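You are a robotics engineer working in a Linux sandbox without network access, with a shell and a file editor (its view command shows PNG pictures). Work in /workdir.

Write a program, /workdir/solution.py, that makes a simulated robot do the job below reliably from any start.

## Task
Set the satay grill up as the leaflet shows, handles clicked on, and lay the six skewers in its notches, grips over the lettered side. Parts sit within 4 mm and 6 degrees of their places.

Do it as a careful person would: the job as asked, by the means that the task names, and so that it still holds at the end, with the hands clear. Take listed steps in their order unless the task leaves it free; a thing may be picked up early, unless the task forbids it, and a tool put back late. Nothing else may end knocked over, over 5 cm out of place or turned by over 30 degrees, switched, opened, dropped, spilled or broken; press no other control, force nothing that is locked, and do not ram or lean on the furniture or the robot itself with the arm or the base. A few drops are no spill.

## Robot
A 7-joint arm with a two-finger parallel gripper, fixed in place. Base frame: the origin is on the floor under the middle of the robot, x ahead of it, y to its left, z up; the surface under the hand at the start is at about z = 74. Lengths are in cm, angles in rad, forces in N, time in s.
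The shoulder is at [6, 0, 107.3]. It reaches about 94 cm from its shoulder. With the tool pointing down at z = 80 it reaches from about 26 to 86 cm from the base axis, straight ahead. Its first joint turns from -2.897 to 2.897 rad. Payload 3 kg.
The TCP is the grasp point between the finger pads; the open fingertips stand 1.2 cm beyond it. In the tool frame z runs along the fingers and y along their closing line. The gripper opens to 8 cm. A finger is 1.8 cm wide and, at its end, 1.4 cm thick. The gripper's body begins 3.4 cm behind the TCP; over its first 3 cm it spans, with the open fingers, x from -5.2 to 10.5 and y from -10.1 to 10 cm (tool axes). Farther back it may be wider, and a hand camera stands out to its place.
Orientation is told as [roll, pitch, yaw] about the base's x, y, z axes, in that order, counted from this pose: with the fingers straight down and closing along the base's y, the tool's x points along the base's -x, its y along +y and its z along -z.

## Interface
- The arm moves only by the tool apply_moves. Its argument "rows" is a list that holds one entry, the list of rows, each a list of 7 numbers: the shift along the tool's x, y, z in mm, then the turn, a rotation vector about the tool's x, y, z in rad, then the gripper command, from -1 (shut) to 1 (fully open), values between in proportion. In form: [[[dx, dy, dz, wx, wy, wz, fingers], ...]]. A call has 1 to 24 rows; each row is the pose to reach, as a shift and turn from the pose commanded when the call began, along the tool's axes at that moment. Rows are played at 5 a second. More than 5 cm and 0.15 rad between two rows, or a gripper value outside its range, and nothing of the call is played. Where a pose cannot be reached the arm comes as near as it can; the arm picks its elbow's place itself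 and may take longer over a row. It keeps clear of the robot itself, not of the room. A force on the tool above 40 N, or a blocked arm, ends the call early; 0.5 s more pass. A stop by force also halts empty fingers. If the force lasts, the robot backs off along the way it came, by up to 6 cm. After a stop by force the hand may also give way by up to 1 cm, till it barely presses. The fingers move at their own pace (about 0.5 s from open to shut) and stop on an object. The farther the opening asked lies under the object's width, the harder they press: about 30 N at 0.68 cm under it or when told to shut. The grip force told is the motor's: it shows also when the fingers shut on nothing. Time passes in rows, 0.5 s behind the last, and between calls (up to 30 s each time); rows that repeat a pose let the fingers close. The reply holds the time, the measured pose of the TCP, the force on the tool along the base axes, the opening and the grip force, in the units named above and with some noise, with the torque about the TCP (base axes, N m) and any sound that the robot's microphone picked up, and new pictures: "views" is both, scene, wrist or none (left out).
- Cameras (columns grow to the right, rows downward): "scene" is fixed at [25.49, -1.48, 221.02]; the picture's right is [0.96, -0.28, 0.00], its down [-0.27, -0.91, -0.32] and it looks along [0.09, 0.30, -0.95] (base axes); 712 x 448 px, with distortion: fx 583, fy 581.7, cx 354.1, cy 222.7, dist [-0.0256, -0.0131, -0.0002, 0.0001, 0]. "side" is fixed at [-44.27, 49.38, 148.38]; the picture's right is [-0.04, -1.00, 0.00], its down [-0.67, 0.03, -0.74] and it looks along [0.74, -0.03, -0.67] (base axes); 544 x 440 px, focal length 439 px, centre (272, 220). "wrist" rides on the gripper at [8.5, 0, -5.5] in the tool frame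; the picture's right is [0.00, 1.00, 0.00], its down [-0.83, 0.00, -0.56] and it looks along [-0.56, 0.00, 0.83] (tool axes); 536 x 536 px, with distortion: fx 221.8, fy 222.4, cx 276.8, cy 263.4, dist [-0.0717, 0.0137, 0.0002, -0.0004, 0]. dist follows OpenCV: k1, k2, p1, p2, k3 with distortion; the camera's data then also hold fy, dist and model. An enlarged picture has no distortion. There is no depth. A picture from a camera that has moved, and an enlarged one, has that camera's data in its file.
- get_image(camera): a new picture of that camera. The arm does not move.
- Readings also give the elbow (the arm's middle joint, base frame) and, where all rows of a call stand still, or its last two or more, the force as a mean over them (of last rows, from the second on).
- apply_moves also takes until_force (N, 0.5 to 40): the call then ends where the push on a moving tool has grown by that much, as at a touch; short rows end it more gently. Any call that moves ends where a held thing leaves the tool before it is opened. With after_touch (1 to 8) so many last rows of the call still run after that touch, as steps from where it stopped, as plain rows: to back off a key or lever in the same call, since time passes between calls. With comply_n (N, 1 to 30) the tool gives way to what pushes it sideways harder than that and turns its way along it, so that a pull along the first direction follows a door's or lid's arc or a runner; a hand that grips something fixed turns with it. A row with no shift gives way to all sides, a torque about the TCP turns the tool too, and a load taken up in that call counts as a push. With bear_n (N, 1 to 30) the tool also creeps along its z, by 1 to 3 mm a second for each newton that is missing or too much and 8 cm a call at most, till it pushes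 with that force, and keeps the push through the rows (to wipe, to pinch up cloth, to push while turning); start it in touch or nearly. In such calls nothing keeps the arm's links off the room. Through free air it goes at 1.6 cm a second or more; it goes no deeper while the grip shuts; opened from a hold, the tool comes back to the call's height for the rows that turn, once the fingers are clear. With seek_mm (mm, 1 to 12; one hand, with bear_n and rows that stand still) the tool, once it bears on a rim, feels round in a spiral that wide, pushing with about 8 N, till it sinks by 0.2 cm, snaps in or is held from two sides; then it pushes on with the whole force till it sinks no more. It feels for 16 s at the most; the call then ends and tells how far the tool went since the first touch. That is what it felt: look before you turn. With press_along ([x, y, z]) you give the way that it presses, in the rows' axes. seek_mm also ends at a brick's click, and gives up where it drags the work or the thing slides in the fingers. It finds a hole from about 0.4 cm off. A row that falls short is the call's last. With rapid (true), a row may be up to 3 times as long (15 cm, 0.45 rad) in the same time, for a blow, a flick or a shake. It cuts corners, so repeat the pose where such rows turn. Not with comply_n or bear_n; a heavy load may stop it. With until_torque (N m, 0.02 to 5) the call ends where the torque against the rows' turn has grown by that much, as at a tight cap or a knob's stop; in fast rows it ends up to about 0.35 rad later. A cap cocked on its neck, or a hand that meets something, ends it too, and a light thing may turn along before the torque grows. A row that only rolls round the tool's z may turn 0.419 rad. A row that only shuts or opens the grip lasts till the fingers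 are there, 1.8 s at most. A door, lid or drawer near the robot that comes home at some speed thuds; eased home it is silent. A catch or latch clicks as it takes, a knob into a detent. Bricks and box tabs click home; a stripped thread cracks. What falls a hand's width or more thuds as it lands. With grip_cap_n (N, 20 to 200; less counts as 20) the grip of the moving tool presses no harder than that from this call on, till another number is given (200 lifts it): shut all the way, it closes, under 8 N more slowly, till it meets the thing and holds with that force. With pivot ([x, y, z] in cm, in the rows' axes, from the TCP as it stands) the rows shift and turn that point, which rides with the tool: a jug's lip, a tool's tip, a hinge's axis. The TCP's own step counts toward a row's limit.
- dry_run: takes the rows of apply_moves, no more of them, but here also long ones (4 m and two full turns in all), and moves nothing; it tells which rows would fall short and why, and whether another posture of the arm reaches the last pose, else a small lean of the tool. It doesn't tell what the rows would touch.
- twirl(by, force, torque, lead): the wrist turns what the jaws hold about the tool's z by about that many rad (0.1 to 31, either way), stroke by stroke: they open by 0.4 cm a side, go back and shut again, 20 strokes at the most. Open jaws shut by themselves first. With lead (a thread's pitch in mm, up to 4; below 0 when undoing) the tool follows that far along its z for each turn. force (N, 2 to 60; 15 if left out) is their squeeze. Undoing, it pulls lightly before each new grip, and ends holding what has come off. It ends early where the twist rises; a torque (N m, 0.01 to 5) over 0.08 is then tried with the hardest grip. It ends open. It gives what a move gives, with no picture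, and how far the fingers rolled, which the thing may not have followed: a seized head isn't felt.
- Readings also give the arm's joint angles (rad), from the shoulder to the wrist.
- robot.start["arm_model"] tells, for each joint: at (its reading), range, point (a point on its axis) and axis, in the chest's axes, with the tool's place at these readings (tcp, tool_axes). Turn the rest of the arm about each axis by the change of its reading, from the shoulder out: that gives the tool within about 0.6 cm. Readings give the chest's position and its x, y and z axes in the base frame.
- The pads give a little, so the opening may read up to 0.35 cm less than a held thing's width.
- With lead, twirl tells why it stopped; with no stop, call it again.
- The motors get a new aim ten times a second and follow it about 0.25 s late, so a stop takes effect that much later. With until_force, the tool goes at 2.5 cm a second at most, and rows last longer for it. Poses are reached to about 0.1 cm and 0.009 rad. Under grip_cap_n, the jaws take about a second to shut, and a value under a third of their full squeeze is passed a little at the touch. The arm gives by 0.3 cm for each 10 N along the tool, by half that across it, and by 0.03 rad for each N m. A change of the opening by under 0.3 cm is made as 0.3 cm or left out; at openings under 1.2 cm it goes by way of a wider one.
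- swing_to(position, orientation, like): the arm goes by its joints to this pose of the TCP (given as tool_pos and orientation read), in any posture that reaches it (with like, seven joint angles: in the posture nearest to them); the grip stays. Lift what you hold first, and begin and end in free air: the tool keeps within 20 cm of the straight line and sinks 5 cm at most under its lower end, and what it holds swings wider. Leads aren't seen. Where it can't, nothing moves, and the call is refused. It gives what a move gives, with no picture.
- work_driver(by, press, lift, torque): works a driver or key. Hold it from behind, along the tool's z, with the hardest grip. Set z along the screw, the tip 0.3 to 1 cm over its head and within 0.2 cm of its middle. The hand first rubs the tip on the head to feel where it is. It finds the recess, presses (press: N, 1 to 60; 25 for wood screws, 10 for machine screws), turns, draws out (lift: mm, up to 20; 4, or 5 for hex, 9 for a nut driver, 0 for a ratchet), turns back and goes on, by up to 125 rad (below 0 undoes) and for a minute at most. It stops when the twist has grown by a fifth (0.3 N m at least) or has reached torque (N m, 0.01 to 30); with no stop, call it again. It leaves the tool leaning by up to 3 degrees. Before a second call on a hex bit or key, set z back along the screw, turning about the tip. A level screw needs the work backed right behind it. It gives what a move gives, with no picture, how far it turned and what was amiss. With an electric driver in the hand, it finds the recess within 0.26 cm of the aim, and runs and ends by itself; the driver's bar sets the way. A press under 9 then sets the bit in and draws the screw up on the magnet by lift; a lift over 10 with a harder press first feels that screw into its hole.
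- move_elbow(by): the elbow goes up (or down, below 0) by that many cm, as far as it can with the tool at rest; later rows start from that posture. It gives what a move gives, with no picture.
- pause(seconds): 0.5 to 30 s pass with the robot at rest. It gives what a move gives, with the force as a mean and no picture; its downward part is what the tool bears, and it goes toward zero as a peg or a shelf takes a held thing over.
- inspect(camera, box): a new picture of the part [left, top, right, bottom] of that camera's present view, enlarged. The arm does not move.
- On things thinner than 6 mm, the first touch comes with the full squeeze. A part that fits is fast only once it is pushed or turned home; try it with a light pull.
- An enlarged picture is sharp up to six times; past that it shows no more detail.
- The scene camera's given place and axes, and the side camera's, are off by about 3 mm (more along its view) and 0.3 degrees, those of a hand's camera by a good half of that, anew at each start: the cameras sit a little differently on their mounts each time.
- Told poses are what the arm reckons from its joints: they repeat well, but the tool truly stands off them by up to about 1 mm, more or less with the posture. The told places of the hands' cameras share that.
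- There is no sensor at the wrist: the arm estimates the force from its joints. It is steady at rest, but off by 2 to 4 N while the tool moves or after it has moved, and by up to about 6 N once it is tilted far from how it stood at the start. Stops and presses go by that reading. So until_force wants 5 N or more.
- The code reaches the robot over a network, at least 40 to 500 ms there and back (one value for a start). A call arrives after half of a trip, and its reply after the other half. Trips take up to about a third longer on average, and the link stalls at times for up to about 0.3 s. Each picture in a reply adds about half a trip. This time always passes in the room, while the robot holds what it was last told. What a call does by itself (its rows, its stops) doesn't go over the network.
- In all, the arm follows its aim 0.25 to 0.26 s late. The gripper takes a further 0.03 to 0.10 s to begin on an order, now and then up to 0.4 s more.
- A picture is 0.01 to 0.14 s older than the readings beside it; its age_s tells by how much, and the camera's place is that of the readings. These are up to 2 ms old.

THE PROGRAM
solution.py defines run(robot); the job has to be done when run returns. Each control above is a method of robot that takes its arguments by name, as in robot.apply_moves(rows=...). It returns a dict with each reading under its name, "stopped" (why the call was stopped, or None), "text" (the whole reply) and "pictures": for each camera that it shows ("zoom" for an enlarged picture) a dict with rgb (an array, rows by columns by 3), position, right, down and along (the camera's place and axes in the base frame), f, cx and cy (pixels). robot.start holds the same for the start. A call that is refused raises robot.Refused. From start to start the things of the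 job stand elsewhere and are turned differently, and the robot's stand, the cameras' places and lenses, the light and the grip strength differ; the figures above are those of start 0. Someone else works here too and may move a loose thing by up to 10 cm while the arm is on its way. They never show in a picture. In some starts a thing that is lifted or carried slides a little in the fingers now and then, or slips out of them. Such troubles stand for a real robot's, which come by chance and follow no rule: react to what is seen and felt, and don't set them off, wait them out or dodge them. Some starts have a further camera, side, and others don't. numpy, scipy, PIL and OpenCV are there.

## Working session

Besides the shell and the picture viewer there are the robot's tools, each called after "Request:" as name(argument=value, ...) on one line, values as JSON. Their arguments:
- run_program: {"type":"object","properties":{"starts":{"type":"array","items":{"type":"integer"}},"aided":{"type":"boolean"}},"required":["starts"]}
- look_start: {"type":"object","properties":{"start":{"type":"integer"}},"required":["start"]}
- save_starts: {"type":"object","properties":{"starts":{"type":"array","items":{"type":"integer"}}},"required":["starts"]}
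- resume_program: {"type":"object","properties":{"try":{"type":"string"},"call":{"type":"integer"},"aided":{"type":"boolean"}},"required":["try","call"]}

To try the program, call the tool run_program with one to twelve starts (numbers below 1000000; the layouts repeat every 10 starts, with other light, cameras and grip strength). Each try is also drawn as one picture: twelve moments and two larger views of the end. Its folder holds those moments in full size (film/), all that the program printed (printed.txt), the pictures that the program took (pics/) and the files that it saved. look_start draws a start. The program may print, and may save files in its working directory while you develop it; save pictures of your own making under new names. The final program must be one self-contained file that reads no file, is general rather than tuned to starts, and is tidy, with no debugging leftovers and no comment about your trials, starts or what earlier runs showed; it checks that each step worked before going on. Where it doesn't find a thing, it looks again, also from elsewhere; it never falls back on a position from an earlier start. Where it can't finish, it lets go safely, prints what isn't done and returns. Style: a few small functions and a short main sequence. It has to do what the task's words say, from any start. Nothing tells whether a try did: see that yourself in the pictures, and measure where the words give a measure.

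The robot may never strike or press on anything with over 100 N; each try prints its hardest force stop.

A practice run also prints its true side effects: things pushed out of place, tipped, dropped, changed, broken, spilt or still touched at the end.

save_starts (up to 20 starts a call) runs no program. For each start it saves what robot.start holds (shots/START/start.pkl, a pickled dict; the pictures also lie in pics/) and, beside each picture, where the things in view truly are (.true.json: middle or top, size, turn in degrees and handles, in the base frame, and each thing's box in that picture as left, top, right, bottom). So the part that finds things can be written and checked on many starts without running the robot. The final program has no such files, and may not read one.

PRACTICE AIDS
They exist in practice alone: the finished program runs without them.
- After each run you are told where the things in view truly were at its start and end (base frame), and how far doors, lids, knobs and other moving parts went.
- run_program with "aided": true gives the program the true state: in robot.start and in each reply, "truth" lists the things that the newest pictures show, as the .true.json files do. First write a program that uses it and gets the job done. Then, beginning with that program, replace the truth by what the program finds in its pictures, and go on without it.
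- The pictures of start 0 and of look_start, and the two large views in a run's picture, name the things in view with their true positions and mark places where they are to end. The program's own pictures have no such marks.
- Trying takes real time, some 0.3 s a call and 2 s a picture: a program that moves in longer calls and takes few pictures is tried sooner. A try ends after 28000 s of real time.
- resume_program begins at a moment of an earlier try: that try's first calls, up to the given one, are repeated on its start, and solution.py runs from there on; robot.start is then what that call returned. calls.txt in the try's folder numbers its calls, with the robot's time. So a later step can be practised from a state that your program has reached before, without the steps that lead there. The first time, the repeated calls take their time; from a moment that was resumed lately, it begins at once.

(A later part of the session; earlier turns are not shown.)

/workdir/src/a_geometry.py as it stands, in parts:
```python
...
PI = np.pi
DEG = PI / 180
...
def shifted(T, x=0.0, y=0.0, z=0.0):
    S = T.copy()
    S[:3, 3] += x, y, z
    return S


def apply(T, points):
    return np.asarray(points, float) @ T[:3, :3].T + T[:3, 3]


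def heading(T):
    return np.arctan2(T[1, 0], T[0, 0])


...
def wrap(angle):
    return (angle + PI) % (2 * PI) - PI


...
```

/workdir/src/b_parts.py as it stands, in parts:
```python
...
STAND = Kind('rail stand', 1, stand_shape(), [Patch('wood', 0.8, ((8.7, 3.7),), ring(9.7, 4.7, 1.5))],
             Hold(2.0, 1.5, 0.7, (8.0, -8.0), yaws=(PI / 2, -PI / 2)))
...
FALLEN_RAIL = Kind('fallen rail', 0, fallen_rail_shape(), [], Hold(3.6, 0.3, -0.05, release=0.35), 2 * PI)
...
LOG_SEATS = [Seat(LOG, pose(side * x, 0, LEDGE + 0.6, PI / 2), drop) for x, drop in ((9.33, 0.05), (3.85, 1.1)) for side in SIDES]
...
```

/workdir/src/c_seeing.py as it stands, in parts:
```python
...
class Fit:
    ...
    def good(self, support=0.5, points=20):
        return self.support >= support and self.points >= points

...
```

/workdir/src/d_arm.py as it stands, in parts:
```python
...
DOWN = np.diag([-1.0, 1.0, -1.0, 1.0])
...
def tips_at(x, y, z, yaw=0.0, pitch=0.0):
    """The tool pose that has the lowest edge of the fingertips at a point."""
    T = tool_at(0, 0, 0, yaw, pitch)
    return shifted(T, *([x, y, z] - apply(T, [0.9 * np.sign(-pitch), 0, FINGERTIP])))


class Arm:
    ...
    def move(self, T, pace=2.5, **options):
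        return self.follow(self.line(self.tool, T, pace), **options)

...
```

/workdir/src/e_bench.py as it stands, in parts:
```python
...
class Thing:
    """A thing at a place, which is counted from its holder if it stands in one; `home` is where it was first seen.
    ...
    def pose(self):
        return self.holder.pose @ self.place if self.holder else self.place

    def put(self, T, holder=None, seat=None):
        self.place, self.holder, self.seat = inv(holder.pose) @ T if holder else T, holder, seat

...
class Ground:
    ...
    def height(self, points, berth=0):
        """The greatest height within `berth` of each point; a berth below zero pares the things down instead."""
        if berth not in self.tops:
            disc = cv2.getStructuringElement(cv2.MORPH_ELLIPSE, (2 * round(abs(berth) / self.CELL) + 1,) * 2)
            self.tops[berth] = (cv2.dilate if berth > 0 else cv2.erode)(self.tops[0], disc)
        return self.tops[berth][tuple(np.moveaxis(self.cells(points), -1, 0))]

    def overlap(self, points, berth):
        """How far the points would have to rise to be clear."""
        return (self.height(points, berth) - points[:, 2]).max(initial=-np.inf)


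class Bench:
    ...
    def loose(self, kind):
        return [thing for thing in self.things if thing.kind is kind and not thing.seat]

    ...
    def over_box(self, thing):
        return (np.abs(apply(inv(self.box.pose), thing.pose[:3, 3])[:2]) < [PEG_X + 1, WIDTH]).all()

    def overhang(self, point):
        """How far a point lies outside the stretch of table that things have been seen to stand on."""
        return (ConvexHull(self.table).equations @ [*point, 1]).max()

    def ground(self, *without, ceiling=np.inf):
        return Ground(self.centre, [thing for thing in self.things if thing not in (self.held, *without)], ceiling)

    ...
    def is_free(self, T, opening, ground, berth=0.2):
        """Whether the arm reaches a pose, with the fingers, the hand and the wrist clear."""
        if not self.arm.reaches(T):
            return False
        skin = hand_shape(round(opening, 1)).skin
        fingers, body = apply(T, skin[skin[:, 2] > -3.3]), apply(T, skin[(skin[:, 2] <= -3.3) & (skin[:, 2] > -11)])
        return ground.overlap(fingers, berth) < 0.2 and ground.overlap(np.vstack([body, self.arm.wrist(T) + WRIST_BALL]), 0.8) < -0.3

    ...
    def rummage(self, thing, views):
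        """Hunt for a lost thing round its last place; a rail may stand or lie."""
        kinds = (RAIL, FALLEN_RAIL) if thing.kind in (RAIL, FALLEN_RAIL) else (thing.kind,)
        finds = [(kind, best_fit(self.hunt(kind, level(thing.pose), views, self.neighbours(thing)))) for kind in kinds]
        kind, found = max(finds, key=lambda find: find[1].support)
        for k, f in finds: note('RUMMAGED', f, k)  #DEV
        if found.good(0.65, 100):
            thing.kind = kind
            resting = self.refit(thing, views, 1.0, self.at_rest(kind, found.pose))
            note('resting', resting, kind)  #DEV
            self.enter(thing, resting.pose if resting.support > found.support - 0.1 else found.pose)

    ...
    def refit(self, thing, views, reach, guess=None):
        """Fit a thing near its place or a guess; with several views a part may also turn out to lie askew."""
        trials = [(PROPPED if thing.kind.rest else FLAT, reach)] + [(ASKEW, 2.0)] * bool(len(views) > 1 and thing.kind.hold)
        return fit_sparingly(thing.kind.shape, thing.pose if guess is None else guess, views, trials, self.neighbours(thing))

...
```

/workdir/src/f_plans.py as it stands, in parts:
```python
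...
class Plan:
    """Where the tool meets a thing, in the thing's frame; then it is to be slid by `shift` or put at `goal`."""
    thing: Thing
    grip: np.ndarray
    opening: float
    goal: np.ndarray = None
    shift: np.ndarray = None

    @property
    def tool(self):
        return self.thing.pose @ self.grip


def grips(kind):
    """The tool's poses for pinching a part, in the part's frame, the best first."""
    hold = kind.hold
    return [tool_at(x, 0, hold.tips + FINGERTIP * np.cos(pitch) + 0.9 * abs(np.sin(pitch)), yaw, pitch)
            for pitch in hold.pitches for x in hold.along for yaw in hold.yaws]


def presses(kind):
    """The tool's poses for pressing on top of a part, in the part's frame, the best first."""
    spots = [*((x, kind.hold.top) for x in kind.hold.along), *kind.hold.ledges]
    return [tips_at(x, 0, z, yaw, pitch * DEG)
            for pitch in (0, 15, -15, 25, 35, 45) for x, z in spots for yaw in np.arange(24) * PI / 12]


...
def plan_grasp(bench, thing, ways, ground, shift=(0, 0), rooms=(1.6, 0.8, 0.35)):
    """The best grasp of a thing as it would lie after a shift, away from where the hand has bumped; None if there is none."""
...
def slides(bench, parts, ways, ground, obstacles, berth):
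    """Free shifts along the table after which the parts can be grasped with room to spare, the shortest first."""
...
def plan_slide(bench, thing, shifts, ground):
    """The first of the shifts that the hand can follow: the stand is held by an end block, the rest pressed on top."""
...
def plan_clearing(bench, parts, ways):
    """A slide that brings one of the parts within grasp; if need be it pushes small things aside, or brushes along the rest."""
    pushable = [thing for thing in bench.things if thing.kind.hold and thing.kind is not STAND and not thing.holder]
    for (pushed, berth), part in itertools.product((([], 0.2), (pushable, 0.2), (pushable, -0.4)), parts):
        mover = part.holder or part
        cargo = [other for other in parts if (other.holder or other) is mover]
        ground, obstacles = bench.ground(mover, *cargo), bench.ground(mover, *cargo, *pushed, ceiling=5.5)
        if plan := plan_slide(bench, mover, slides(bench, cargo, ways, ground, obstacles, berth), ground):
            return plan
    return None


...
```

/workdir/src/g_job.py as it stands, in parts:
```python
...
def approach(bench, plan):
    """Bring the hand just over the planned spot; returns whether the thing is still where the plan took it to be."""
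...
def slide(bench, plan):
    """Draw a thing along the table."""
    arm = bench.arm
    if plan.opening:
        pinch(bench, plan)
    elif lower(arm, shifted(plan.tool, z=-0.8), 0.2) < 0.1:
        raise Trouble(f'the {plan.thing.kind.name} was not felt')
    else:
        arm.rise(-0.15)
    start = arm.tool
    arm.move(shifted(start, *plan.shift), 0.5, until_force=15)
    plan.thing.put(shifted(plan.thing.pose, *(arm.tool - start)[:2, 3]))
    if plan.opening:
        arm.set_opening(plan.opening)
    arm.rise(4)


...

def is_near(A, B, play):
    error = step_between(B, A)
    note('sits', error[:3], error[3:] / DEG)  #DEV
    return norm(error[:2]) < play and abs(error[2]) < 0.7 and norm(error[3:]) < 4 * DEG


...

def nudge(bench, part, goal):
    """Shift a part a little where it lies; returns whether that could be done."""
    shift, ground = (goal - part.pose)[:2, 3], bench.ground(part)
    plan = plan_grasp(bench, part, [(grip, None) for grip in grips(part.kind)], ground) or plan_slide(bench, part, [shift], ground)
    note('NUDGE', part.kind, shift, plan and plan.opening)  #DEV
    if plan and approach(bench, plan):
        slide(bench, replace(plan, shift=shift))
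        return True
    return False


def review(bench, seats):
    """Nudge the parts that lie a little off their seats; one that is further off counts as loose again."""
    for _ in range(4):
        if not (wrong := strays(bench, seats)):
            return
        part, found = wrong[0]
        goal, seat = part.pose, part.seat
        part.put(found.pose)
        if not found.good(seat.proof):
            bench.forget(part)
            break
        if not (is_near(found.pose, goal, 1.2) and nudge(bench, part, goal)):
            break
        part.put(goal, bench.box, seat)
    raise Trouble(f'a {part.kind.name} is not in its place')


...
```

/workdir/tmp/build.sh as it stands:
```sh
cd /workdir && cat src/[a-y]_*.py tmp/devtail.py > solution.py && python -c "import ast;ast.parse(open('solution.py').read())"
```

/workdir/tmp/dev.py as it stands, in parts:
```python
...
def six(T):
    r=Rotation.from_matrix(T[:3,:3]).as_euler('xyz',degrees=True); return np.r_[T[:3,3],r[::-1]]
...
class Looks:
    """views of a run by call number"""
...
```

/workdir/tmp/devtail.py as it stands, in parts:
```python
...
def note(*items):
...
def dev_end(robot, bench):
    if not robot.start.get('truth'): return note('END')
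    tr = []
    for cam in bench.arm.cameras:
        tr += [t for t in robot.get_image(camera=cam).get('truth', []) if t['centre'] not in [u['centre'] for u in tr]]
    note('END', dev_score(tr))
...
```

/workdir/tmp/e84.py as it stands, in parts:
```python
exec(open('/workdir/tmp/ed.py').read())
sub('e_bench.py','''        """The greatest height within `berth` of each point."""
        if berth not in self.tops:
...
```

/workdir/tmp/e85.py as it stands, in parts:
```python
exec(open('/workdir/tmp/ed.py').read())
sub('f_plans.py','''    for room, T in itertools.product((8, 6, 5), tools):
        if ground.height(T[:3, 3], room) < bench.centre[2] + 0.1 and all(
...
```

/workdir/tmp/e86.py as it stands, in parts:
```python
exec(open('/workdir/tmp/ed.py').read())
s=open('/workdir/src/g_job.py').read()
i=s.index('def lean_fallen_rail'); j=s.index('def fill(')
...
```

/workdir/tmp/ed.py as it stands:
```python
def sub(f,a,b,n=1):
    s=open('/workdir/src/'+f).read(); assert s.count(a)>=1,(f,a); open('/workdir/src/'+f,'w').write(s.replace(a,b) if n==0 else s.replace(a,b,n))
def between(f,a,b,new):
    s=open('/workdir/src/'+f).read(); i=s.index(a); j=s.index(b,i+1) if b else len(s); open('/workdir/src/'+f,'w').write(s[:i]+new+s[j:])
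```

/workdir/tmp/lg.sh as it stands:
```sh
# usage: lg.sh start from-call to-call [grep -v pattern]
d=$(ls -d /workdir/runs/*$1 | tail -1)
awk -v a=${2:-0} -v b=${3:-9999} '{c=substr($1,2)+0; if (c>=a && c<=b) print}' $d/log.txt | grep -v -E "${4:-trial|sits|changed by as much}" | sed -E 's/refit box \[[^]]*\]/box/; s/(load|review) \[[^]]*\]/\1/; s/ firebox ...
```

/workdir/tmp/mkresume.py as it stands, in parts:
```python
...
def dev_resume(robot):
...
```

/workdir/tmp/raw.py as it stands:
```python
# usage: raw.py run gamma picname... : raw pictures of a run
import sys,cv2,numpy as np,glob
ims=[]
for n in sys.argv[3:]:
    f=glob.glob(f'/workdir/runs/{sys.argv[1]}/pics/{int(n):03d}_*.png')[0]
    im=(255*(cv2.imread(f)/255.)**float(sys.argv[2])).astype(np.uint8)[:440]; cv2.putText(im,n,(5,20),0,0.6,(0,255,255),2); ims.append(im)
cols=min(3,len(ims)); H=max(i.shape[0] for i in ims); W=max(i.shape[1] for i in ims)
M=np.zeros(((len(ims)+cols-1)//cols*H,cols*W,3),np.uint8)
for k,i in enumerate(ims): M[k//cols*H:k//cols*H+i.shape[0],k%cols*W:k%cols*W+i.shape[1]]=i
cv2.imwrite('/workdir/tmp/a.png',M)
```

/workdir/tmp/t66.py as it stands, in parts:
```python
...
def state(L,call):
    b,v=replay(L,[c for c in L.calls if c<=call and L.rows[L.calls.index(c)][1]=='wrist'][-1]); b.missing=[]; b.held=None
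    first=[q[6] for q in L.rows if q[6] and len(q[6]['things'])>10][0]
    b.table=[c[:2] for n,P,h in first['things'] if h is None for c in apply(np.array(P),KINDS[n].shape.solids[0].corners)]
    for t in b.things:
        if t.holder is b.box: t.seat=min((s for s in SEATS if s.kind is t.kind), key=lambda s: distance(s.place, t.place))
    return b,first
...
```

```bash
cd /workdir; cat src/d_arm.py; grep -n "^def \|^class " src/a_geometry.py src/c_seeing.py; sed -n 1,75p src/a_geometry.py
```

```text
# ---------------------------------------------------------------- the arm

DOWN = np.diag([-1.0, 1.0, -1.0, 1.0])
FINGERTIP = 1.2
TWIST_MIDDLE, TWIST_RANGE = 0.78, 2.65
WRIST_BALL = 7.5 * unit(np.array(list(itertools.product(np.linspace(-1, 1, 7), np.linspace(-1, 1, 7), [-0.6]))))


def tool_at(x, y, z, yaw=0.0, pitch=0.0, roll=0.0):
    """A tool pose; at zero angles it points down, with the camera on its -x side."""
    return pose(x, y, z, yaw, pitch, roll) @ DOWN


def tips_at(x, y, z, yaw=0.0, pitch=0.0):
    """The tool pose that has the lowest edge of the fingertips at a point."""
    T = tool_at(0, 0, 0, yaw, pitch)
    return shifted(T, *([x, y, z] - apply(T, [0.9 * np.sign(-pitch), 0, FINGERTIP])))


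class Arm:
    def __init__(self, robot):
        self.robot, self.reply = robot, robot.start
        self.shoulder = np.array(robot.start['chest position']) + robot.start['arm_model']['point'][1]
        self.cameras = {name: Camera() for name in robot.start['pictures']}
        self.asked_opening = self.opening

    @property
    def tool(self):
        return tool_at(*self.reply['tool_pos'], *self.reply['orientation'][::-1])

    @property
    def opening(self):
        return self.reply['opening']

    def wrist(self, T):
        inwards = unit(apply(inv(T), self.shoulder)[:2])
        return apply(T, [*(8.8 * inwards), -20.7])

    def reaches(self, T):
        """Whether the wrist stays well inside its range of distance and twist."""
        x, y, _ = apply(inv(T), self.shoulder)
        stretch = self.wrist(T) - self.shoulder
        return norm(stretch[:2]) > 21.5 and norm(stretch) < 71 and abs(wrap(np.arctan2(y, x) - TWIST_MIDDLE)) < TWIST_RANGE

    def polar(self, T):
        """A pose as bearing and radius from the shoulder, height, twist and lean."""
        x, y, _ = T[:3, 3] - self.shoulder
        bearing = np.arctan2(y, x)
        turn = Rotation.from_matrix((pose(yaw=-bearing) @ T @ DOWN)[:3, :3])
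        twist = TWIST_MIDDLE + wrap(2 * np.arctan2(*turn.as_quat()[2:]) - TWIST_MIDDLE)
        lean = (turn * Rotation.from_euler('z', -twist)).as_rotvec()
        return np.array([bearing, np.hypot(x, y), T[2, 3], twist, *lean[:2]])

    def from_polar(self, bearing, radius, z, twist=0.0, *lean):
        lean = lean or (0.0, 0.0)
        return pose(*self.shoulder[:2], z, bearing) @ step_pose([radius, 0, 0, *lean, 0]) @ tool_at(0, 0, 0, twist)

    def arc(self, A, B):
        """Poses from A to B, going round the shoulder."""
        start, change = self.polar(A), self.polar(B) - self.polar(A)
        turn = np.hypot(change[0] + change[3], norm(change[4:]))
        count = int(max(np.hypot(change[0] * (start[1] + max(change[1], 0)), norm(change[1:3])) / 3, turn / 0.11)) + 1
        return [self.from_polar(*(start + change * i / count)) for i in range(count + 1)]

    @staticmethod
    def line(A, B, pace):
        """Poses from A to B, at most `pace` cm apart."""
        step = step_between(A, B)
        count = int(np.ceil(max(norm(step[:3]) / pace, norm(step[3:]) / min(0.12, 0.08 * pace), 1)))
        return [A @ step_pose(step * (i + 1) / count) for i in range(count)]

    def command(self, control, **arguments):
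        try:
            self.reply = control(**arguments)
        except self.robot.Refused as refusal:
            raise Trouble(f'a move was refused ({refusal})') from None

    def follow(self, path, **options):
        """Play a list of poses; returns whether it ran to its end."""
        fingers = float(np.clip(self.asked_opening / 4 - 1, -1, 1))
        for first in range(0, len(path), 24):
            tool = self.tool
            rows = [[*(step_between(tool, T) * [10, 10, 10, 1, 1, 1]).tolist(), fingers] for T in path[first:first + 24]]
            self.command(self.robot.apply_moves, rows=[rows], **options)
            note_reply(self.reply, path[first:first + 24][-1])  #DEV
            if self.reply['stopped'] or norm(step_between(self.tool, path[first:first + 24][-1])[:3]) > 1.5:
                return False
        return True

    def move(self, T, pace=2.5, **options):
        return self.follow(self.line(self.tool, T, pace), **options)

    def settle(self, T):
        """Go to a pose close by, and trim away what the arm falls short of it."""
        for _ in range(3):
            error = step_between(self.tool, T)
            if norm(error[:3]) < 0.05 and norm(error[3:]) < 0.006:
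                break
            self.move(T, 1.0)

    def rise(self, height, pace=2.0, **options):
        return self.move(shifted(self.tool, z=height), pace, **options)

    def set_opening(self, opening, **options):
        self.asked_opening = opening
        self.follow([self.tool] * 2, **options)

    def grips(self, width):
        """Whether the fingers press on something of that width."""
        return self.reply['finger_force'] > 2.5 and -min(0.45, width / 2) < self.opening - width < 0.3

    def heard(self, sound):
        return sound in str(self.reply.get('heard'))

    def look(self, name='wrist'):
        reply = self.robot.get_image(camera=name)
        note_picture(self, name); dev_truth(reply)  #DEV
        return View(reply['pictures'][name], self.cameras[name], [(hand_shape(round(self.opening, 1)), self.tool)])
src/a_geometry.py:21:class Trouble(Exception):
src/a_geometry.py:27:def pose(x=0.0, y=0.0, z=0.0, yaw=0.0, pitch=0.0, roll=0.0):
src/a_geometry.py:34:def step_pose(step):
src/a_geometry.py:42:def step_between(A, B):
src/a_geometry.py:48:def shifted(T, x=0.0, y=0.0, z=0.0):
src/a_geometry.py:54:def apply(T, points):
src/a_geometry.py:58:def heading(T):
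src/a_geometry.py:62:def level(T):
src/a_geometry.py:66:def wrap(angle):
src/a_geometry.py:70:def unit(v):
src/a_geometry.py:74:def distance(A, B):
src/a_geometry.py:81:class Solid:
src/a_geometry.py:89:def span(extent):
src/a_geometry.py:93:def block(x, y, z, material, radius=0.0, traced=True):
src/a_geometry.py:99:def prism(outline, axis, extent, material, radius=0.0, traced=True):
src/a_geometry.py:104:class Shape:
src/c_seeing.py:5:def ramp(value, low, high):
src/c_seeing.py:9:def likeness(material, colour):
src/c_seeing.py:30:class Camera:
src/c_seeing.py:40:class View:
src/c_seeing.py:91:class Chart:
src/c_seeing.py:136:def stencil(patch, yaw):
src/c_seeing.py:158:def edge_candidates(view, shape, T, reach, others):
src/c_seeing.py:187:def edge_likeness(material, inside, outside):
src/c_seeing.py:201:def vote(lever, offset, strength, slack, reach):
src/c_seeing.py:217:class Fit:
src/c_seeing.py:229:def fit(shape, guess, views, slack, reach=0.6, others=(), mount_slack=(1e-6,) * 6):
src/c_seeing.py:260:def fit_sparingly(shape, guess, views, trials, others):
"""Sets up the satay grill: handles, grate, charcoal, rails and skewers, in the leaflet's order.

Lengths are in cm, angles in rad, poses are 4 x 4 matrices in the base frame.
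"""
import itertools
from contextlib import suppress
from dataclasses import dataclass, field, replace
from functools import lru_cache

import cv2
import numpy as np
from numpy.linalg import inv, norm
from scipy import ndimage
from scipy.spatial import ConvexHull
from scipy.spatial.transform import Rotation

PI = np.pi
DEG = PI / 180


class Trouble(Exception):
    """A step did not go as planned."""


# ---------------------------------------------------------------- poses

def pose(x=0.0, y=0.0, z=0.0, yaw=0.0, pitch=0.0, roll=0.0):
    T = np.eye(4)
    T[:3, :3] = Rotation.from_euler('xyz', [roll, pitch, yaw]).as_matrix()
    T[:3, 3] = x, y, z
    return T


def step_pose(step):
    """The pose made of a shift and a rotation vector."""
    T = np.eye(4)
    T[:3, :3] = Rotation.from_rotvec(step[3:]).as_matrix()
    T[:3, 3] = step[:3]
    return T


def step_between(A, B):
    """The shift and rotation vector that lead from A to B, in A's axes."""
    D = inv(A) @ B
    return np.r_[D[:3, 3], Rotation.from_matrix(D[:3, :3]).as_rotvec()]


def shifted(T, x=0.0, y=0.0, z=0.0):
    S = T.copy()
    S[:3, 3] += x, y, z
    return S


def apply(T, points):
    return np.asarray(points, float) @ T[:3, :3].T + T[:3, 3]


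def heading(T):
    return np.arctan2(T[1, 0], T[0, 0])


def level(T):
    return pose(*T[:3, 3], heading(T))


def wrap(angle):
    return (angle + PI) % (2 * PI) - PI


def unit(v):
    return v / (norm(v, axis=-1, keepdims=True) + 1e-12)


def distance(A, B):
    return norm(A[:2, 3] - B[:2, 3])
```

```bash
cd /workdir; cat > tmp/t81.py <<'E'
exec(open('/workdir/tmp/t66.py').read().split("rng=np")[0])
L=Looks('080_start219')
b,first=state(L,351); b.held=None
for t in b.things: print(t.kind.name, six(t.pose).round(1), t.seat is not None)
stand,=b.loose(STAND); any_=[(g,None) for g in grips(FALLEN_RAIL)]
b.things=[t for t in b.things if t.kind is not FALLEN_RAIL]
r=Thing(FALLEN_RAIL,pose(28.92,30.27,74.1,-45*DEG)); b.things.append(r)
g,o=b.ground(r),b.ground(r,ceiling=5.5)
print('in stand',six(inv(stand.pose)@r.pose),'box in rail',six(inv(r.pose)@b.box.pose))
print('holds',[six(G@DOWN)[[0,3,4]] for G in presses(FALLEN_RAIL) if b.is_free(r.pose@G,0,g)][:12])
for berth in (0.2,-0.4): print([(inv(r.pose)[:2,:2]@s).round(1) for s in slides(b,[r],any_,g,o,berth)])
skin=apply(r.pose,r.kind.shape.skin); skin=skin[o.height(skin,0.2)<skin[:,2]+1]
for sx in (-1,1):
    print(sx,[(k,round(float(o.overlap(skin+k*sx*r.pose[:3,0],-0.4)),1),round(b.overhang((r.pose[:3,3]+k*sx*r.pose[:3,0])[:2]),1),bool(plan_grasp(b,r,any_,g,(k*sx*r.pose[:2,0]),[1.6]))) for k in (1,2,4,8,11,12,13,14,16,20,24)])
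E
python tmp/t81.py; ls runs/080_start219/pics/*wrist.png | tail -4
```

```text
firebox [ 39.7  45.7  74.  136.4   0.    0. ] False
leaflet [ 52.7  54.8  74.1 -43.   -0.8   0.3] False
board [ 55.6  15.   74.1 135.3   0.3  -0.4] False
rail stand [ 25.4  26.4  74.1 136.3  -0.2  -0. ] False
grate [  39.7   45.7   78.2 -133.6    0.     0. ] True
handle [  27.9   56.9   80.5 -133.6    0.     0. ] True
handle [  51.5   34.4   80.5 -133.6    0.     0. ] True
log [  42.5   43.    78.8 -133.6    0.     0. ] True
log [  32.9   52.1   78.8 -133.6    0.     0. ] True
log [  46.4   39.2   78.8 -133.6    0.     0. ] True
log [  36.9   48.3   78.8 -133.6    0.     0. ] True
shrimp skewer [ 52.3  14.7  75.7 135.4  -0.2  -0. ] False
shrimp skewer [ 48.8  11.   75.7 135.5  -0.3  -0. ] False
shrimp skewer [ 45.2   7.4  75.6 135.3  -0.2   0. ] False
shrimp skewer [ 55.9  18.3  75.7 135.4  -0.3   0. ] False
vegetable skewer [  73.4   29.    75.1 -169.3   -0.8    0. ] False
vegetable skewer [ 59.6  21.9  75.9 135.4  -0.3  -0. ] False
rail [ 44.   50.2  82.2 136.4   0.    0. ] True
in stand [  0.15  -5.23  -0.04 178.67  -0.22  -0.05] box in rail [  -3.27   18.49   -0.05 -178.57    0.      0.  ]
holds [array([ 0., 90.,  0.]), array([-0.28, 60.  , 15.  ]), array([-0.14, 75.  , 15.  ]), array([ 0., 90., 15.]), array([  0.14, 105.  ,  15.  ]), array([  0.28, 120.  ,  15.  ]), array([  0.4, 135. ,  15. ]), array([   0.28, -120.  ,   15.  ]), array([   0.14, -105.  ,   15.  ]), array([  0., -90.,  15.]), array([ -0.14, -75.  ,  15.  ]), array([  0.28,  60.  , -15.  ])]
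[]
[]
-1 [(1, 1.5, np.float64(-9.3), False), (2, 1.5, np.float64(-9.3), False), (4, 1.5, np.float64(-9.3), False), (8, 1.6, np.float64(-9.4), False), (11, 1.6, np.float64(-9.4), False), (12, 1.6, np.float64(-9.4), False), (13, 1.6, np.float64(-9.4), False), (14, 1.6, np.float64(-9.4), False), (16, 0.6, np.float64(-9.4), False), (20, 1.6, np.float64(-9.4), False), (24, -0.0, np.float64(-9.3), True)]
1 [(1, 1.6, np.float64(-9.2), False), (2, 1.6, np.float64(-9.2), False), (4, 1.6, np.float64(-9.2), False), (8, 1.5, np.float64(-9.1), False), (11, 2.3, np.float64(-8.9), True), (12, 2.3, np.float64(-8.9), True), (13, 2.3, np.float64(-8.8), True), (14, 2.3, np.float64(-8.8), True), (16, 2.3, np.float64(-8.7), True), (20, 2.3, np.float64(-8.4), False), (24, 2.3, np.float64(-8.2), False)]
runs/080_start219/pics/437_wrist.png
runs/080_start219/pics/439_wrist.png
runs/080_start219/pics/441_wrist.png
runs/080_start219/pics/443_wrist.png
```

```bash
cd /workdir; python tmp/raw.py 080_start219 0.8 439 441 443
```

```text
(no output)
```

View /workdir/tmp/a.png

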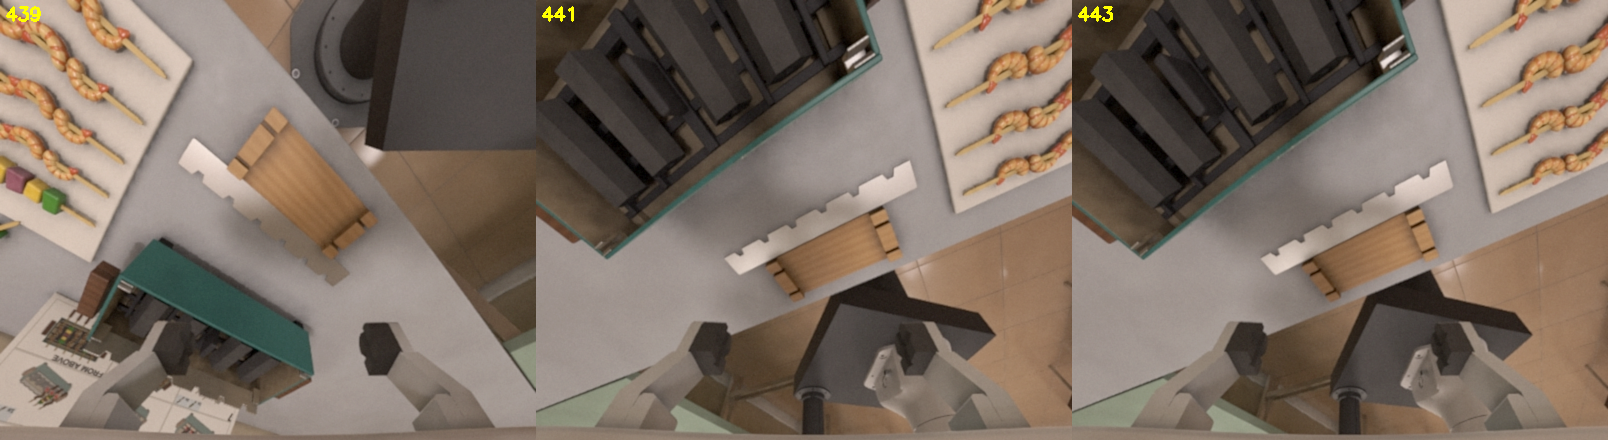

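```bash
cd /workdir; sed -n 210,270p src/c_seeing.py; cat tmp/ed.py; cat tmp/x10.py; cat tmp/x19.py; cat tmp/mkresume.py
```

```text
        columns = np.clip(np.round(steps @ lever.T / stride).astype(int) + 20, 0, 40)
        score = merit[rows, columns].mean(axis=1) - 0.008 * ((steps / slack) ** 2).sum(axis=1)
        best = steps[np.argsort(-score)[:25]]
    return best[0]


@dataclass
class Fit:
    pose: np.ndarray
    support: float
    points: int

    def good(self, support=0.5, points=20):
        return self.support >= support and self.points >= points

    def merit(self, enough=300):
        return self.support ** 2 * min(self.points, enough)


def fit(shape, guess, views, slack, reach=0.6, others=(), mount_slack=(1e-6,) * 6):
    """Move a shape from the guess onto the pictures' edges.

    The slack says how far each of the six freedoms (in the shape's axes) is likely to be off.
    With mount_slack the camera's mount is corrected along with it.
    """
    T, camera = guess, views[0].camera
    mount = camera.mount
    stiffness = 1 / np.r_[slack, mount_slack] ** 2
    for reach in (reach, reach / 2, min(reach / 4, 0.2)):
        found = [edge_candidates(view, shape, T, reach, others) for view in views]
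        lever, offset, strength, pixel = (np.concatenate(column) for column in zip(*found))
        if len(pixel) < 8:
            return Fit(guess, 0.0, len(pixel))
        drift = np.r_[step_between(guess, T), step_between(mount, camera.mount)]
        step, rows = np.zeros(12), np.arange(len(pixel))
        if T is guess:
            step[:6] = vote(lever[:, :6], offset, strength, slack, reach)
        for share in (0.25, 0.2, 0.15, 0.15):
            window = np.hypot(share * reach, 1.2 * pixel)
            score = strength * np.exp(-0.5 * ((offset - (lever @ step)[:, None]) / window[:, None]) ** 2)
            best = score.argmax(axis=1)
            weight = score[rows, best] / (pixel ** 2 + 0.06 ** 2) * min(1, 40 * len(views) / len(pixel))
            step = np.linalg.solve((lever.T * weight) @ lever + np.diag(stiffness),
                                   lever.T @ (weight * offset[rows, best]) - stiffness * drift)
        T = T @ step_pose(step[:6])
        camera.mount = camera.mount @ step_pose(step[6:])
    near = np.abs(offset - (lever @ step)[:, None]) < (1.2 * pixel + 0.04)[:, None]
    return Fit(T, float(ramp((strength * near).max(axis=1), 0.15, 0.45).mean()), len(pixel))


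def fit_sparingly(shape, guess, views, trials, others):
    """Fit with each (slack, reach) in turn; a freer fit counts only where it is clearly better."""
    best = None
    for slack, reach in trials:
        found = fit(shape, guess, views, slack, reach, others)
        note('   trial', found)  #DEV
        if not best or found.good(max(best.support + 0.18, 0.5), 0.7 * best.points):
            best = found
        if best.good(0.82):
            break
    return best
def sub(f,a,b,n=1):
    s=open('/workdir/src/'+f).read(); assert s.count(a)>=1,(f,a); open('/workdir/src/'+f,'w').write(s.replace(a,b) if n==0 else s.replace(a,b,n))
def between(f,a,b,new):
    s=open('/workdir/src/'+f).read(); i=s.index(a); j=s.index(b,i+1) if b else len(s); open('/workdir/src/'+f,'w').write(s[:i]+new+s[j:])
def run(robot):
    bench = Bench(robot); dev_start(robot, bench); dice = dev_dice(robot)
    plan = {'rail': [], 'skewer': []}; dev_drops(plan); global pick; real = pick; seen = {'rail': [], 'skewer': []}
    which = {'rail': [int(dice.integers(2))], 'skewer': list(dice.choice(6, 2, replace=False))}
    def pick(bench, p):
        k = p.thing.kind.name.split()[-1]
        for rows in plan.values(): rows.clear()
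        real(bench, p)
        if k in seen and p.thing not in seen[k]:
            if len(seen[k]) in which[k]: plan[k][:] = [int(dice.choice([1, 2, 2, 2, 2, 6] if k == 'rail' else [6, 8, 10, 12, 14]))]
            seen[k].append(p.thing)
    try:
        set_up(bench)
    except Trouble as t: note('STOPPED', t)
    dev_end(robot, bench)
def dev_rails(arm, tag):
    r = arm.robot.get_image(camera='scene'); DEV['calls'] += 1
    note('RAILS', tag, arm.opening, [(90 - t['tilt'], round(t['centre'][2] - 74, 1)) for t in r['truth'] if 'rail' in t['name'] and t['centre'][2] < 82])
def run(robot):
    bench = Bench(robot); dev_start(robot, bench); dice = dev_dice(robot)
    plan = {'rail': []}; dev_drops(plan); global pick; real = pick; seen = []
    def pick(bench, p):
        plan['rail'].clear()
        real(bench, p)
        if p.thing.kind is RAIL and p.thing not in seen:
            plan['rail'][:] = [int(dice.choice([2, 2, 3, 3, 4]))]; seen.append(p.thing)
    try:
        bench.search(bench.find_box())
        for seats in (HANDLE_SEATS, GRATE_SEATS, LOG_SEATS, RAIL_SEATS):
            insist(bench, fill, seats)
        insist(bench, return_stand)
    except Trouble as t: note('STOPPED', t)
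    dev_end(robot, bench)
# usage: mkresume.py run_start look_call experiment.py : solution.py = build + state at that look + experiment
exec(open('/workdir/tmp/dev.py').read())
L=Looks(sys.argv[1]); r=L.rows[L.calls.index(int(sys.argv[2]))]; b,v=replay(L,r[0])
first=[q[6] for q in L.rows if q[6] and len(q[6]['things'])>10][0]
table=[c[:2].round(1).tolist() for n,P,h in first['things'] if h is None for c in apply(np.array(P),KINDS[n].shape.solids[0].corners)]
home=[P for n,P,h in first['things'] if n=='rail stand'][0]
st=dict(r[6],mount=r[5] if r[1]=='wrist' else None,greys={n:[g.tolist() for g in c.greys[:7]] for n,c in L.cams.items()},table=table,home=home,shoulder=b.arm.shoulder.tolist(),calls=r[0])
os.system('sh /workdir/tmp/build.sh')
open('/workdir/solution.py','a').write('\nSTATE='+repr(st)+'''
def dev_resume(robot):
    class R: start = dict(robot.start, pictures={'wrist': 0, 'scene': 0}, arm_model={'point': [0, 0]}, **{'chest position': STATE['shoulder']})
    b = Bench(R); b.arm.robot = robot; b.arm.reply = robot.pause(seconds=0.5); b.missing = []; dev_start(robot, b)
    K = {k.name: k for k in (FIREBOX, LEAFLET, BOARD, STAND, GRATE, HANDLE, LOG, RAIL, FALLEN_RAIL, SHRIMP, VEGETABLE)}
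    b.things = [Thing(K[n], np.array(P)) for n, P, h in STATE['things']]
    for t, (n, P, h) in zip(b.things, STATE['things']):
        t.holder = None if h is None else b.things[h]
        t.home = np.array(STATE['home']) if t.kind is STAND else t.place
        if h == 0: t.seat = min((s for s in SEATS if s.kind is t.kind), key=lambda s: distance(s.place, t.place))
    b.box = b.things[0]; b.centre = np.array(STATE['centre']); b.table = STATE['table']
    b.arm.cameras['wrist'].mount = np.array(STATE['mount'])
    for n, g in STATE['greys'].items(): b.arm.cameras[n].greys = [np.array(x) for x in g]
    return b
'''+open(sys.argv[3]).read())
```

```bash
cd /workdir; cat > tmp/e1.py <<'E'
exec(open('/workdir/tmp/ed.py').read())
sub('f_plans.py','''    """Where the tool meets a thing, in the thing's frame; then it is to be slid by `shift` or put at `goal`."""''',
 '''    """Where the tool meets a thing, in the thing's frame; then it is to be put at `goal`, or slid by `shift` and `turn`."""''')
sub('f_plans.py','''    shift: np.ndarray = None

''','''    shift: np.ndarray = None
    turn: float = 0.0

''')
sub('f_plans.py','''    for (pushed, berth), part in itertools.product((([], 0.2), (pushable, 0.2), (pushable, -0.4)), parts):
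        mover = part.holder or part
''','''    for (pushed, berth), part in itertools.product((([], 0.2), (pushable, 0.2), (pushable, -0.4)), parts):
        if berth < 0 and bench.over_box(part):
            continue
        mover = part.holder or part
''')
sub('g_job.py','''    arm.move(shifted(start, *plan.shift), 0.5, until_force=15)
''','''    arm.move(shifted(turned(start, plan.turn), *plan.shift), 0.5, until_force=15)
''')
sub('a_geometry.py','''def apply(T, points):''','''def turned(T, yaw):
    """A pose turned about the vertical through its own origin."""
    return pose(*T[:3, 3], yaw) @ shifted(T, *-T[:3, 3])


def apply(T, points):''')
sub('g_job.py','''def is_near(A, B, play):''','''def is_near(A, B, play, angle=4 * DEG):''')
sub('g_job.py','''norm(error[3:]) < 4 * DEG''','''norm(error[3:]) < angle''')
between('g_job.py','def nudge(','def review(','''def nudge(bench, part, goal):
    """Shift and turn a part a little where it lies; returns whether that could be done."""
    change, turn, ground = goal - part.pose, wrap(heading(goal) - heading(part.pose)), bench.ground(part)
    plan = plan_grasp(bench, part, [(grip, None) for grip in grips(part.kind)], ground) or plan_slide(bench, part, [change[:2, 3]], ground)
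    note('NUDGE', part.kind, change[:2, 3], turn / DEG, plan and plan.grip @ DOWN, plan and plan.opening)  #DEV
    if plan and approach(bench, plan):
        slide(bench, replace(plan, shift=(change @ plan.grip)[:2, 3], turn=turn))
        return True
    return False


''')
sub('g_job.py','is_near(found.pose, goal, 1.2) and','is_near(found.pose, goal, 2.0, 15 * DEG) and')
sub('e_bench.py','''        """Hunt for a lost thing round its last place; a rail may stand or lie."""
''','''        """Hunt for a lost thing round its last place; a rail may stand or lie, and may have knocked its stand."""
        for stand in self.loose(STAND):
            if (found := self.refit(stand, views, 1.5)).good(0.7, 60):
                stand.put(found.pose)
''')
E
python tmp/e1.py
cat > tmp/x20.py <<'E'
def truth_logs(bench, tag):
    r = bench.arm.robot.get_image(camera='scene'); DEV['calls'] += 1
    note('LOGS', tag, [(np.round(apply(inv(bench.box.pose), t['centre']), 2).tolist(), round(wrap(2 * (t['turn'] * DEG - heading(bench.box.pose) - PI / 2)) / 2 / DEG, 1)) for t in r['truth'] if 'charc' in t['name'] or 'log' in t['name']])
def run(robot):
    bench = dev_resume(robot)
    print(robot.get_image(camera='scene')['truth'][:20])
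    try:
        review(bench, LOG_SEATS)
    except Trouble as t: note('STOPPED', t)
    dev_end(robot, bench)
E
python tmp/mkresume.py 080_start213 167 tmp/x20.py
```

```text
(no output)
```

Request:
resume_program(try="080_start213", call=167, aided=true)

```text
start 213: the program ran to its end; ended at 334 s after 50 calls; force stops 0; side effects: none; picture: runs/081_start213/film.png
truly, at the start (base frame, cm): grill firebox middle [52.0, 14.6, 79.1], turned -92.0 degrees; fire grate middle [53.0, 41.7, 76.2], turned 0.0 degrees; charcoal log middle [44.5, 60.5, 75.7], turned -143.0 degrees; charcoal log middle [71.4, 32.0, 75.7], turned 77.0 degrees; charcoal log middle [56.3, 57.9, 75.7], turned -175.0 degrees; charcoal log middle [66.7, 57.7, 75.7], turned 74.0 degrees; notched rail middle [35.3, 18.3, 76.3], turned -91.0 degrees; notched rail middle [39.7, 18.2, 76.3], turned -91.0 degrees; shrimp skewer middle [36.0, -12.8, 75.5], turned 2.0 degrees; vegetable skewer middle [69.2, 13.7, 74.8], turned -163.0 degrees; shrimp skewer middle [42.3, -18.3, 75.5], turned -3.0 degrees; shrimp skewer middle [47.4, -18.5, 75.5], turned -3.0 degrees; vegetable skewer middle [60.3, -21.4, 75.6], turned 2.0 degrees; shrimp skewer middle [52.5, -18.7, 75.5], turned -3.0 degrees; grill handle middle [34.4, 48.6, 75.2], turned -21.0 degrees; grill handle middle [33.1, 63.1, 75.2], turned 53.0 degrees
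truly, at the end (base frame, cm): grill firebox middle [52.0, 14.6, 79.1], turned -92.0 degrees; fire grate middle [52.0, 14.7, 80.4], turned -92.0 degrees; charcoal log middle [52.3, 24.0, 80.5], turned 85.0 degrees; charcoal log middle [51.7, 5.2, 80.5], turned -92.0 degrees; charcoal log middle [52.1, 18.7, 80.5], turned 88.0 degrees; charcoal log middle [66.7, 57.7, 75.7], turned 74.0 degrees; notched rail middle [35.3, 18.3, 76.3], turned -91.0 degrees; notched rail middle [39.7, 18.2, 76.3], turned -91.0 degrees; shrimp skewer middle [36.0, -12.8, 75.5], turned 2.0 degrees; vegetable skewer middle [69.2, 13.7, 74.8], turned -163.0 degrees; shrimp skewer middle [42.3, -18.3, 75.5], turned -3.0 degrees; shrimp skewer middle [47.4, -18.5, 75.5], turned -3.0 degrees; vegetable skewer middle [60.3, -21.4, 75.6], turned 2.0 degrees; shrimp skewer middle [52.5, -18.7, 75.5], turned -3.0 degrees; grill handle middle [52.5, 30.9, 81.7], turned -91.0 degrees; grill handle middle [51.6, -1.7, 81.7], turned -91.0 degrees
[{'name': 'grill firebox', 'centre': [52.0, 14.6, 79.1], 'size': [35.0, 14.6, 10.2], 'yaw': -92.0, 'tilt': 0, 'foot_top_z': [74.0, 84.2]}, {'name': 'fire grate', 'centre': [52.0, 14.7, 80.4], 'size': [27.6, 10.8, 4.5], 'yaw': -92.0, 'tilt': 0, 'foot_top_z': [78.2, 82.7]}, {'name': 'charcoal log', 'centre': [52.4, 24.3, 80.5], 'size': [3.9, 8.5, 3.4], 'yaw': 82.0, 'tilt': 0, 'foot_top_z': [78.8, 82.2]}, {'name': 'charcoal log', 'centre': [51.7, 5.2, 80.5], 'size': [3.9, 8.5, 3.4], 'yaw': -92.0, 'tilt': 0, 'foot_top_z': [78.8, 82.2]}, {'name': 'charcoal log', 'centre': [52.1, 18.7, 80.5], 'size': [3.9, 8.5, 3.4], 'yaw': 88.0, 'tilt': 0, 'foot_top_z': [78.8, 82.2]}, {'name': 'charcoal log', 'centre': [66.7, 57.7, 75.7], 'size': [3.9, 8.5, 3.4], 'yaw': 74.0, 'tilt':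 0, 'foot_top_z': [74.0, 77.4]}, {'name': 'notched rail', 'centre': [35.3, 18.3, 76.3], 'size': [27.9, 0.3, 3.6], 'yaw': -91.0, 'tilt': 0, 'foot_top_z': [74.5, 78.1]}, {'name': 'notched rail', 'centre': [39.7, 18.2, 76.3], 'size': [27.9, 0.3, 3.6], 'yaw': -91.0, 'tilt': 0, 'foot_top_z': [74.5, 78.1]}, {'name': 'shrimp skewer', 'centre': [36.0, -12.8, 75.5], 'size': [3.5, 23.2, 1.4], 'yaw': 2.0, 'tilt': 0, 'foot_top_z': [74.8, 76.2]}, {'name': 'vegetable skewer', 'centre': [69.2, 13.7, 74.8], 'size': [2.8, 23.2, 1.7], 'yaw': -163.0, 'tilt': 0, 'foot_top_z': [74.0, 75.7]}, {'name': 'shrimp skewer', 'centre': [42.3, -18.3, 75.5], 'size': [3.5, 23.2, 1.4], 'yaw': -3.0, 'tilt': 0, 'foot_top_z': [74.8, 76.2]}, {'name': 'shrimp skewer', 'centre': [47.4, -18.5, 75.5], 'size': [3.5, 23.2, 1.4], 'yaw': -3.0, 'tilt': 0, 'foot_top_z': [74.8, 76.2]}, {'name': 'vegetable skewer', 'centre': [60.3, -21.4, 75.6], 'size': [2.8, 23.2, 1.7], 'yaw': 2.0, 'tilt': 0, 'foot_top_z': [74.8, 76.5]}, {'name': 'shrimp skewer', 'centre': [52.5, -18.7, 75.5], 'size': [3.5, 23.2, 1.4], 'yaw': -3.0, 'tilt': 0, 'foot_top_z': [74.8, 76.2]}, {'name': 'grill handle', 'centre': [52.5, 30.9, 81.7], 'size': [2.2, 8.4, 2.4], 'yaw': -91.0, 'tilt': 0, 'foot_top_z': [80.5, 82.9]}, {'name': 'grill handle', 'centre': [51.6, -1.7, 81.7], 'size': [2.2, 8.4, 2.4], 'yaw': -91.0, 'tilt': 0, 'foot_top_z': [80.5, 82.9]}]
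```

```bash
cd /workdir; W=200 sh tmp/lg.sh 081_start213 0 400 'trial|sits|changed by|refit box' | head -50
```

```text
[1] review s=0.89 n=118 err=[0. -0.1 0. -0.5] log off [0.08 0.36 0. -6.7 0.01 0.03]
[1] review s=0.96 n=143 err=[0. 0.1 0. -0.6] log off [-0.01 -0.11 0. -0.78 -0.02 0.01]
[1] review s=0.88 n=179 err=[0. -0.1 0. -0.2] log off [0. 0.2 0. -0.35 -0.01 0.]
[3] review s=0.93 n=228 err=[0.1 -0.1 0. -0.6] log off [0.06 0.45 0.01 -6.78 0.01 0.09]
[3] NUDGE log [-0.08 -0.44] 6.779 [0. 0. 4.6 0. 0. 0.] 0.000
[6] locate [52.36 24.31 78.83 -8.55 -0.02 0.08] s=0.86 n=176 err=[0. 0. 0. -0.6] log
[8] locate [52.36 24.35 78.84 -8.62 -0.04 0.08] s=0.86 n=177 err=[0. 0. 0. -0.6] log
[16] review s=0.92 n=120 err=[0.1 -0.1 0. -0.1] log off [0.07 0.29 0. -5.27 0. 0.02]
[16] review s=0.97 n=143 err=[-0.1 0. 0. -0.7] log off [-0.02 -0.11 0. -0.87 -0.03 0.01]
[16] review s=0.86 n=179 err=[0. 0. 0. -0.2] log off [-0.02 0.21 0. -0.42 -0.01 0.]
[18] review s=0.95 n=229 err=[0.1 -0.1 0. -0.1] log off [0.05 0.35 0.01 -5.35 0.01 0.07]
[18] NUDGE log [-0.06 -0.35] 5.352 [0. 0. 4.6 0. 0. 0.] 0.000
[21] locate [52.31 24.25 78.85 -7.3 -0.01 0.06] s=0.87 n=178 err=[0.1 0. 0. -0.3] log
[23] locate [52.36 24.23 78.85 -7.39 -0.02 0.05] s=0.84 n=179 err=[0. 0. 0. -0.4] log
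[31] review s=0.90 n=133 err=[0. -0.1 0. 0.1] log off [0.04 0.13 0. -4.08 -0.01 0.01]
[31] review s=0.94 n=143 err=[0. 0.1 0. -0.7] log off [-0.01 -0.1 0. -0.91 -0.03 0.02]
[31] review s=0.84 n=179 err=[0. 0. 0. -0.2] log off [0. 0.21 0. -0.4 -0.01 0.]
[33] review s=0.93 n=240 err=[0. -0.1 0. 0.] log off [0.04 0.21 0.01 -4.21 0. 0.06]
[33] NUDGE log [-0.04 -0.21] 4.211 [0. 0. 4.6 0. 0. 0.] 0.000
[36] locate [52.3 24.11 78.85 -5.94 -0.03 0.05] s=0.85 n=179 err=[0. 0. 0. 0.1] log
[38] locate [52.32 24.12 78.85 -6.08 -0.03 0.05] s=0.83 n=179 err=[0. 0. 0. -0.1] log
[46] review s=0.92 n=136 err=[0. 0. 0. -0.1] log off [0. 0.03 0. -3.26 -0.02 0.02]
[46] review s=0.96 n=143 err=[-0.1 0. 0. -0.6] log off [-0.02 -0.11 0. -0.8 -0.03 0.02]
[46] review s=0.85 n=179 err=[0. 0. 0. -0.3] log off [-0.02 0.21 0. -0.48 -0.01 0.]
[46] END worst 40.94 log4 [5.5 0. 0.] a0 t0; rail0 [-3.2 -6.1 -7.7] a1 t0; rail0 [-3.2 -18.7 -7.7] a1 t0; vege-7 [9.3 18. -10.3] a-71 t0; shri-11 [36.8 -15.2 -9.5] a94 t0
```

```bash
cd /workdir; cat > tmp/x20.py <<'E'
def presses(kind):
    return [tips_at(x, 0, 3.4, yaw) for x in (1.67,) for yaw in np.arange(24) * PI / 12]
def run(robot):
    bench = dev_resume(robot)
    try:
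        review(bench, LOG_SEATS)
    except Trouble as t: note('STOPPED', t)
    dev_end(robot, bench)
E
python tmp/mkresume.py 080_start213 167 tmp/x20.py
```

```text
(no output)
```

Request:
resume_program(try="080_start213", call=167, aided=true)

```text
start 213: the program ran to its end; ended at 350 s after 59 calls; force stops 0; side effects: none; picture: runs/082_start213/film.png
truly, at the start (base frame, cm): grill firebox middle [52.0, 14.6, 79.1], turned -92.0 degrees; fire grate middle [53.0, 41.7, 76.2], turned 0.0 degrees; charcoal log middle [44.5, 60.5, 75.7], turned -143.0 degrees; charcoal log middle [71.4, 32.0, 75.7], turned 77.0 degrees; charcoal log middle [56.3, 57.9, 75.7], turned -175.0 degrees; charcoal log middle [66.7, 57.7, 75.7], turned 74.0 degrees; notched rail middle [35.3, 18.3, 76.3], turned -91.0 degrees; notched rail middle [39.7, 18.2, 76.3], turned -91.0 degrees; shrimp skewer middle [36.0, -12.8, 75.5], turned 2.0 degrees; vegetable skewer middle [69.2, 13.7, 74.8], turned -163.0 degrees; shrimp skewer middle [42.3, -18.3, 75.5], turned -3.0 degrees; shrimp skewer middle [47.4, -18.5, 75.5], turned -3.0 degrees; vegetable skewer middle [60.3, -21.4, 75.6], turned 2.0 degrees; shrimp skewer middle [52.5, -18.7, 75.5], turned -3.0 degrees; grill handle middle [34.4, 48.6, 75.2], turned -21.0 degrees; grill handle middle [33.1, 63.1, 75.2], turned 53.0 degrees
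truly, at the end (base frame, cm): grill firebox middle [52.0, 14.6, 79.1], turned -92.0 degrees; fire grate middle [52.0, 14.7, 80.4], turned -92.0 degrees; charcoal log middle [52.3, 24.1, 80.5], turned 84.0 degrees; charcoal log middle [51.7, 5.2, 80.5], turned -92.0 degrees; charcoal log middle [52.1, 18.7, 80.5], turned 88.0 degrees; charcoal log middle [66.7, 57.7, 75.7], turned 74.0 degrees; notched rail middle [35.3, 18.3, 76.3], turned -91.0 degrees; notched rail middle [39.7, 18.2, 76.3], turned -91.0 degrees; shrimp skewer middle [36.0, -12.8, 75.5], turned 2.0 degrees; vegetable skewer middle [69.2, 13.7, 74.8], turned -163.0 degrees; shrimp skewer middle [42.3, -18.3, 75.5], turned -3.0 degrees; shrimp skewer middle [47.4, -18.5, 75.5], turned -3.0 degrees; vegetable skewer middle [60.3, -21.4, 75.6], turned 2.0 degrees; shrimp skewer middle [52.5, -18.7, 75.5], turned -3.0 degrees; grill handle middle [52.5, 30.9, 81.7], turned -91.0 degrees; grill handle middle [51.6, -1.7, 81.7], turned -91.0 degrees
```

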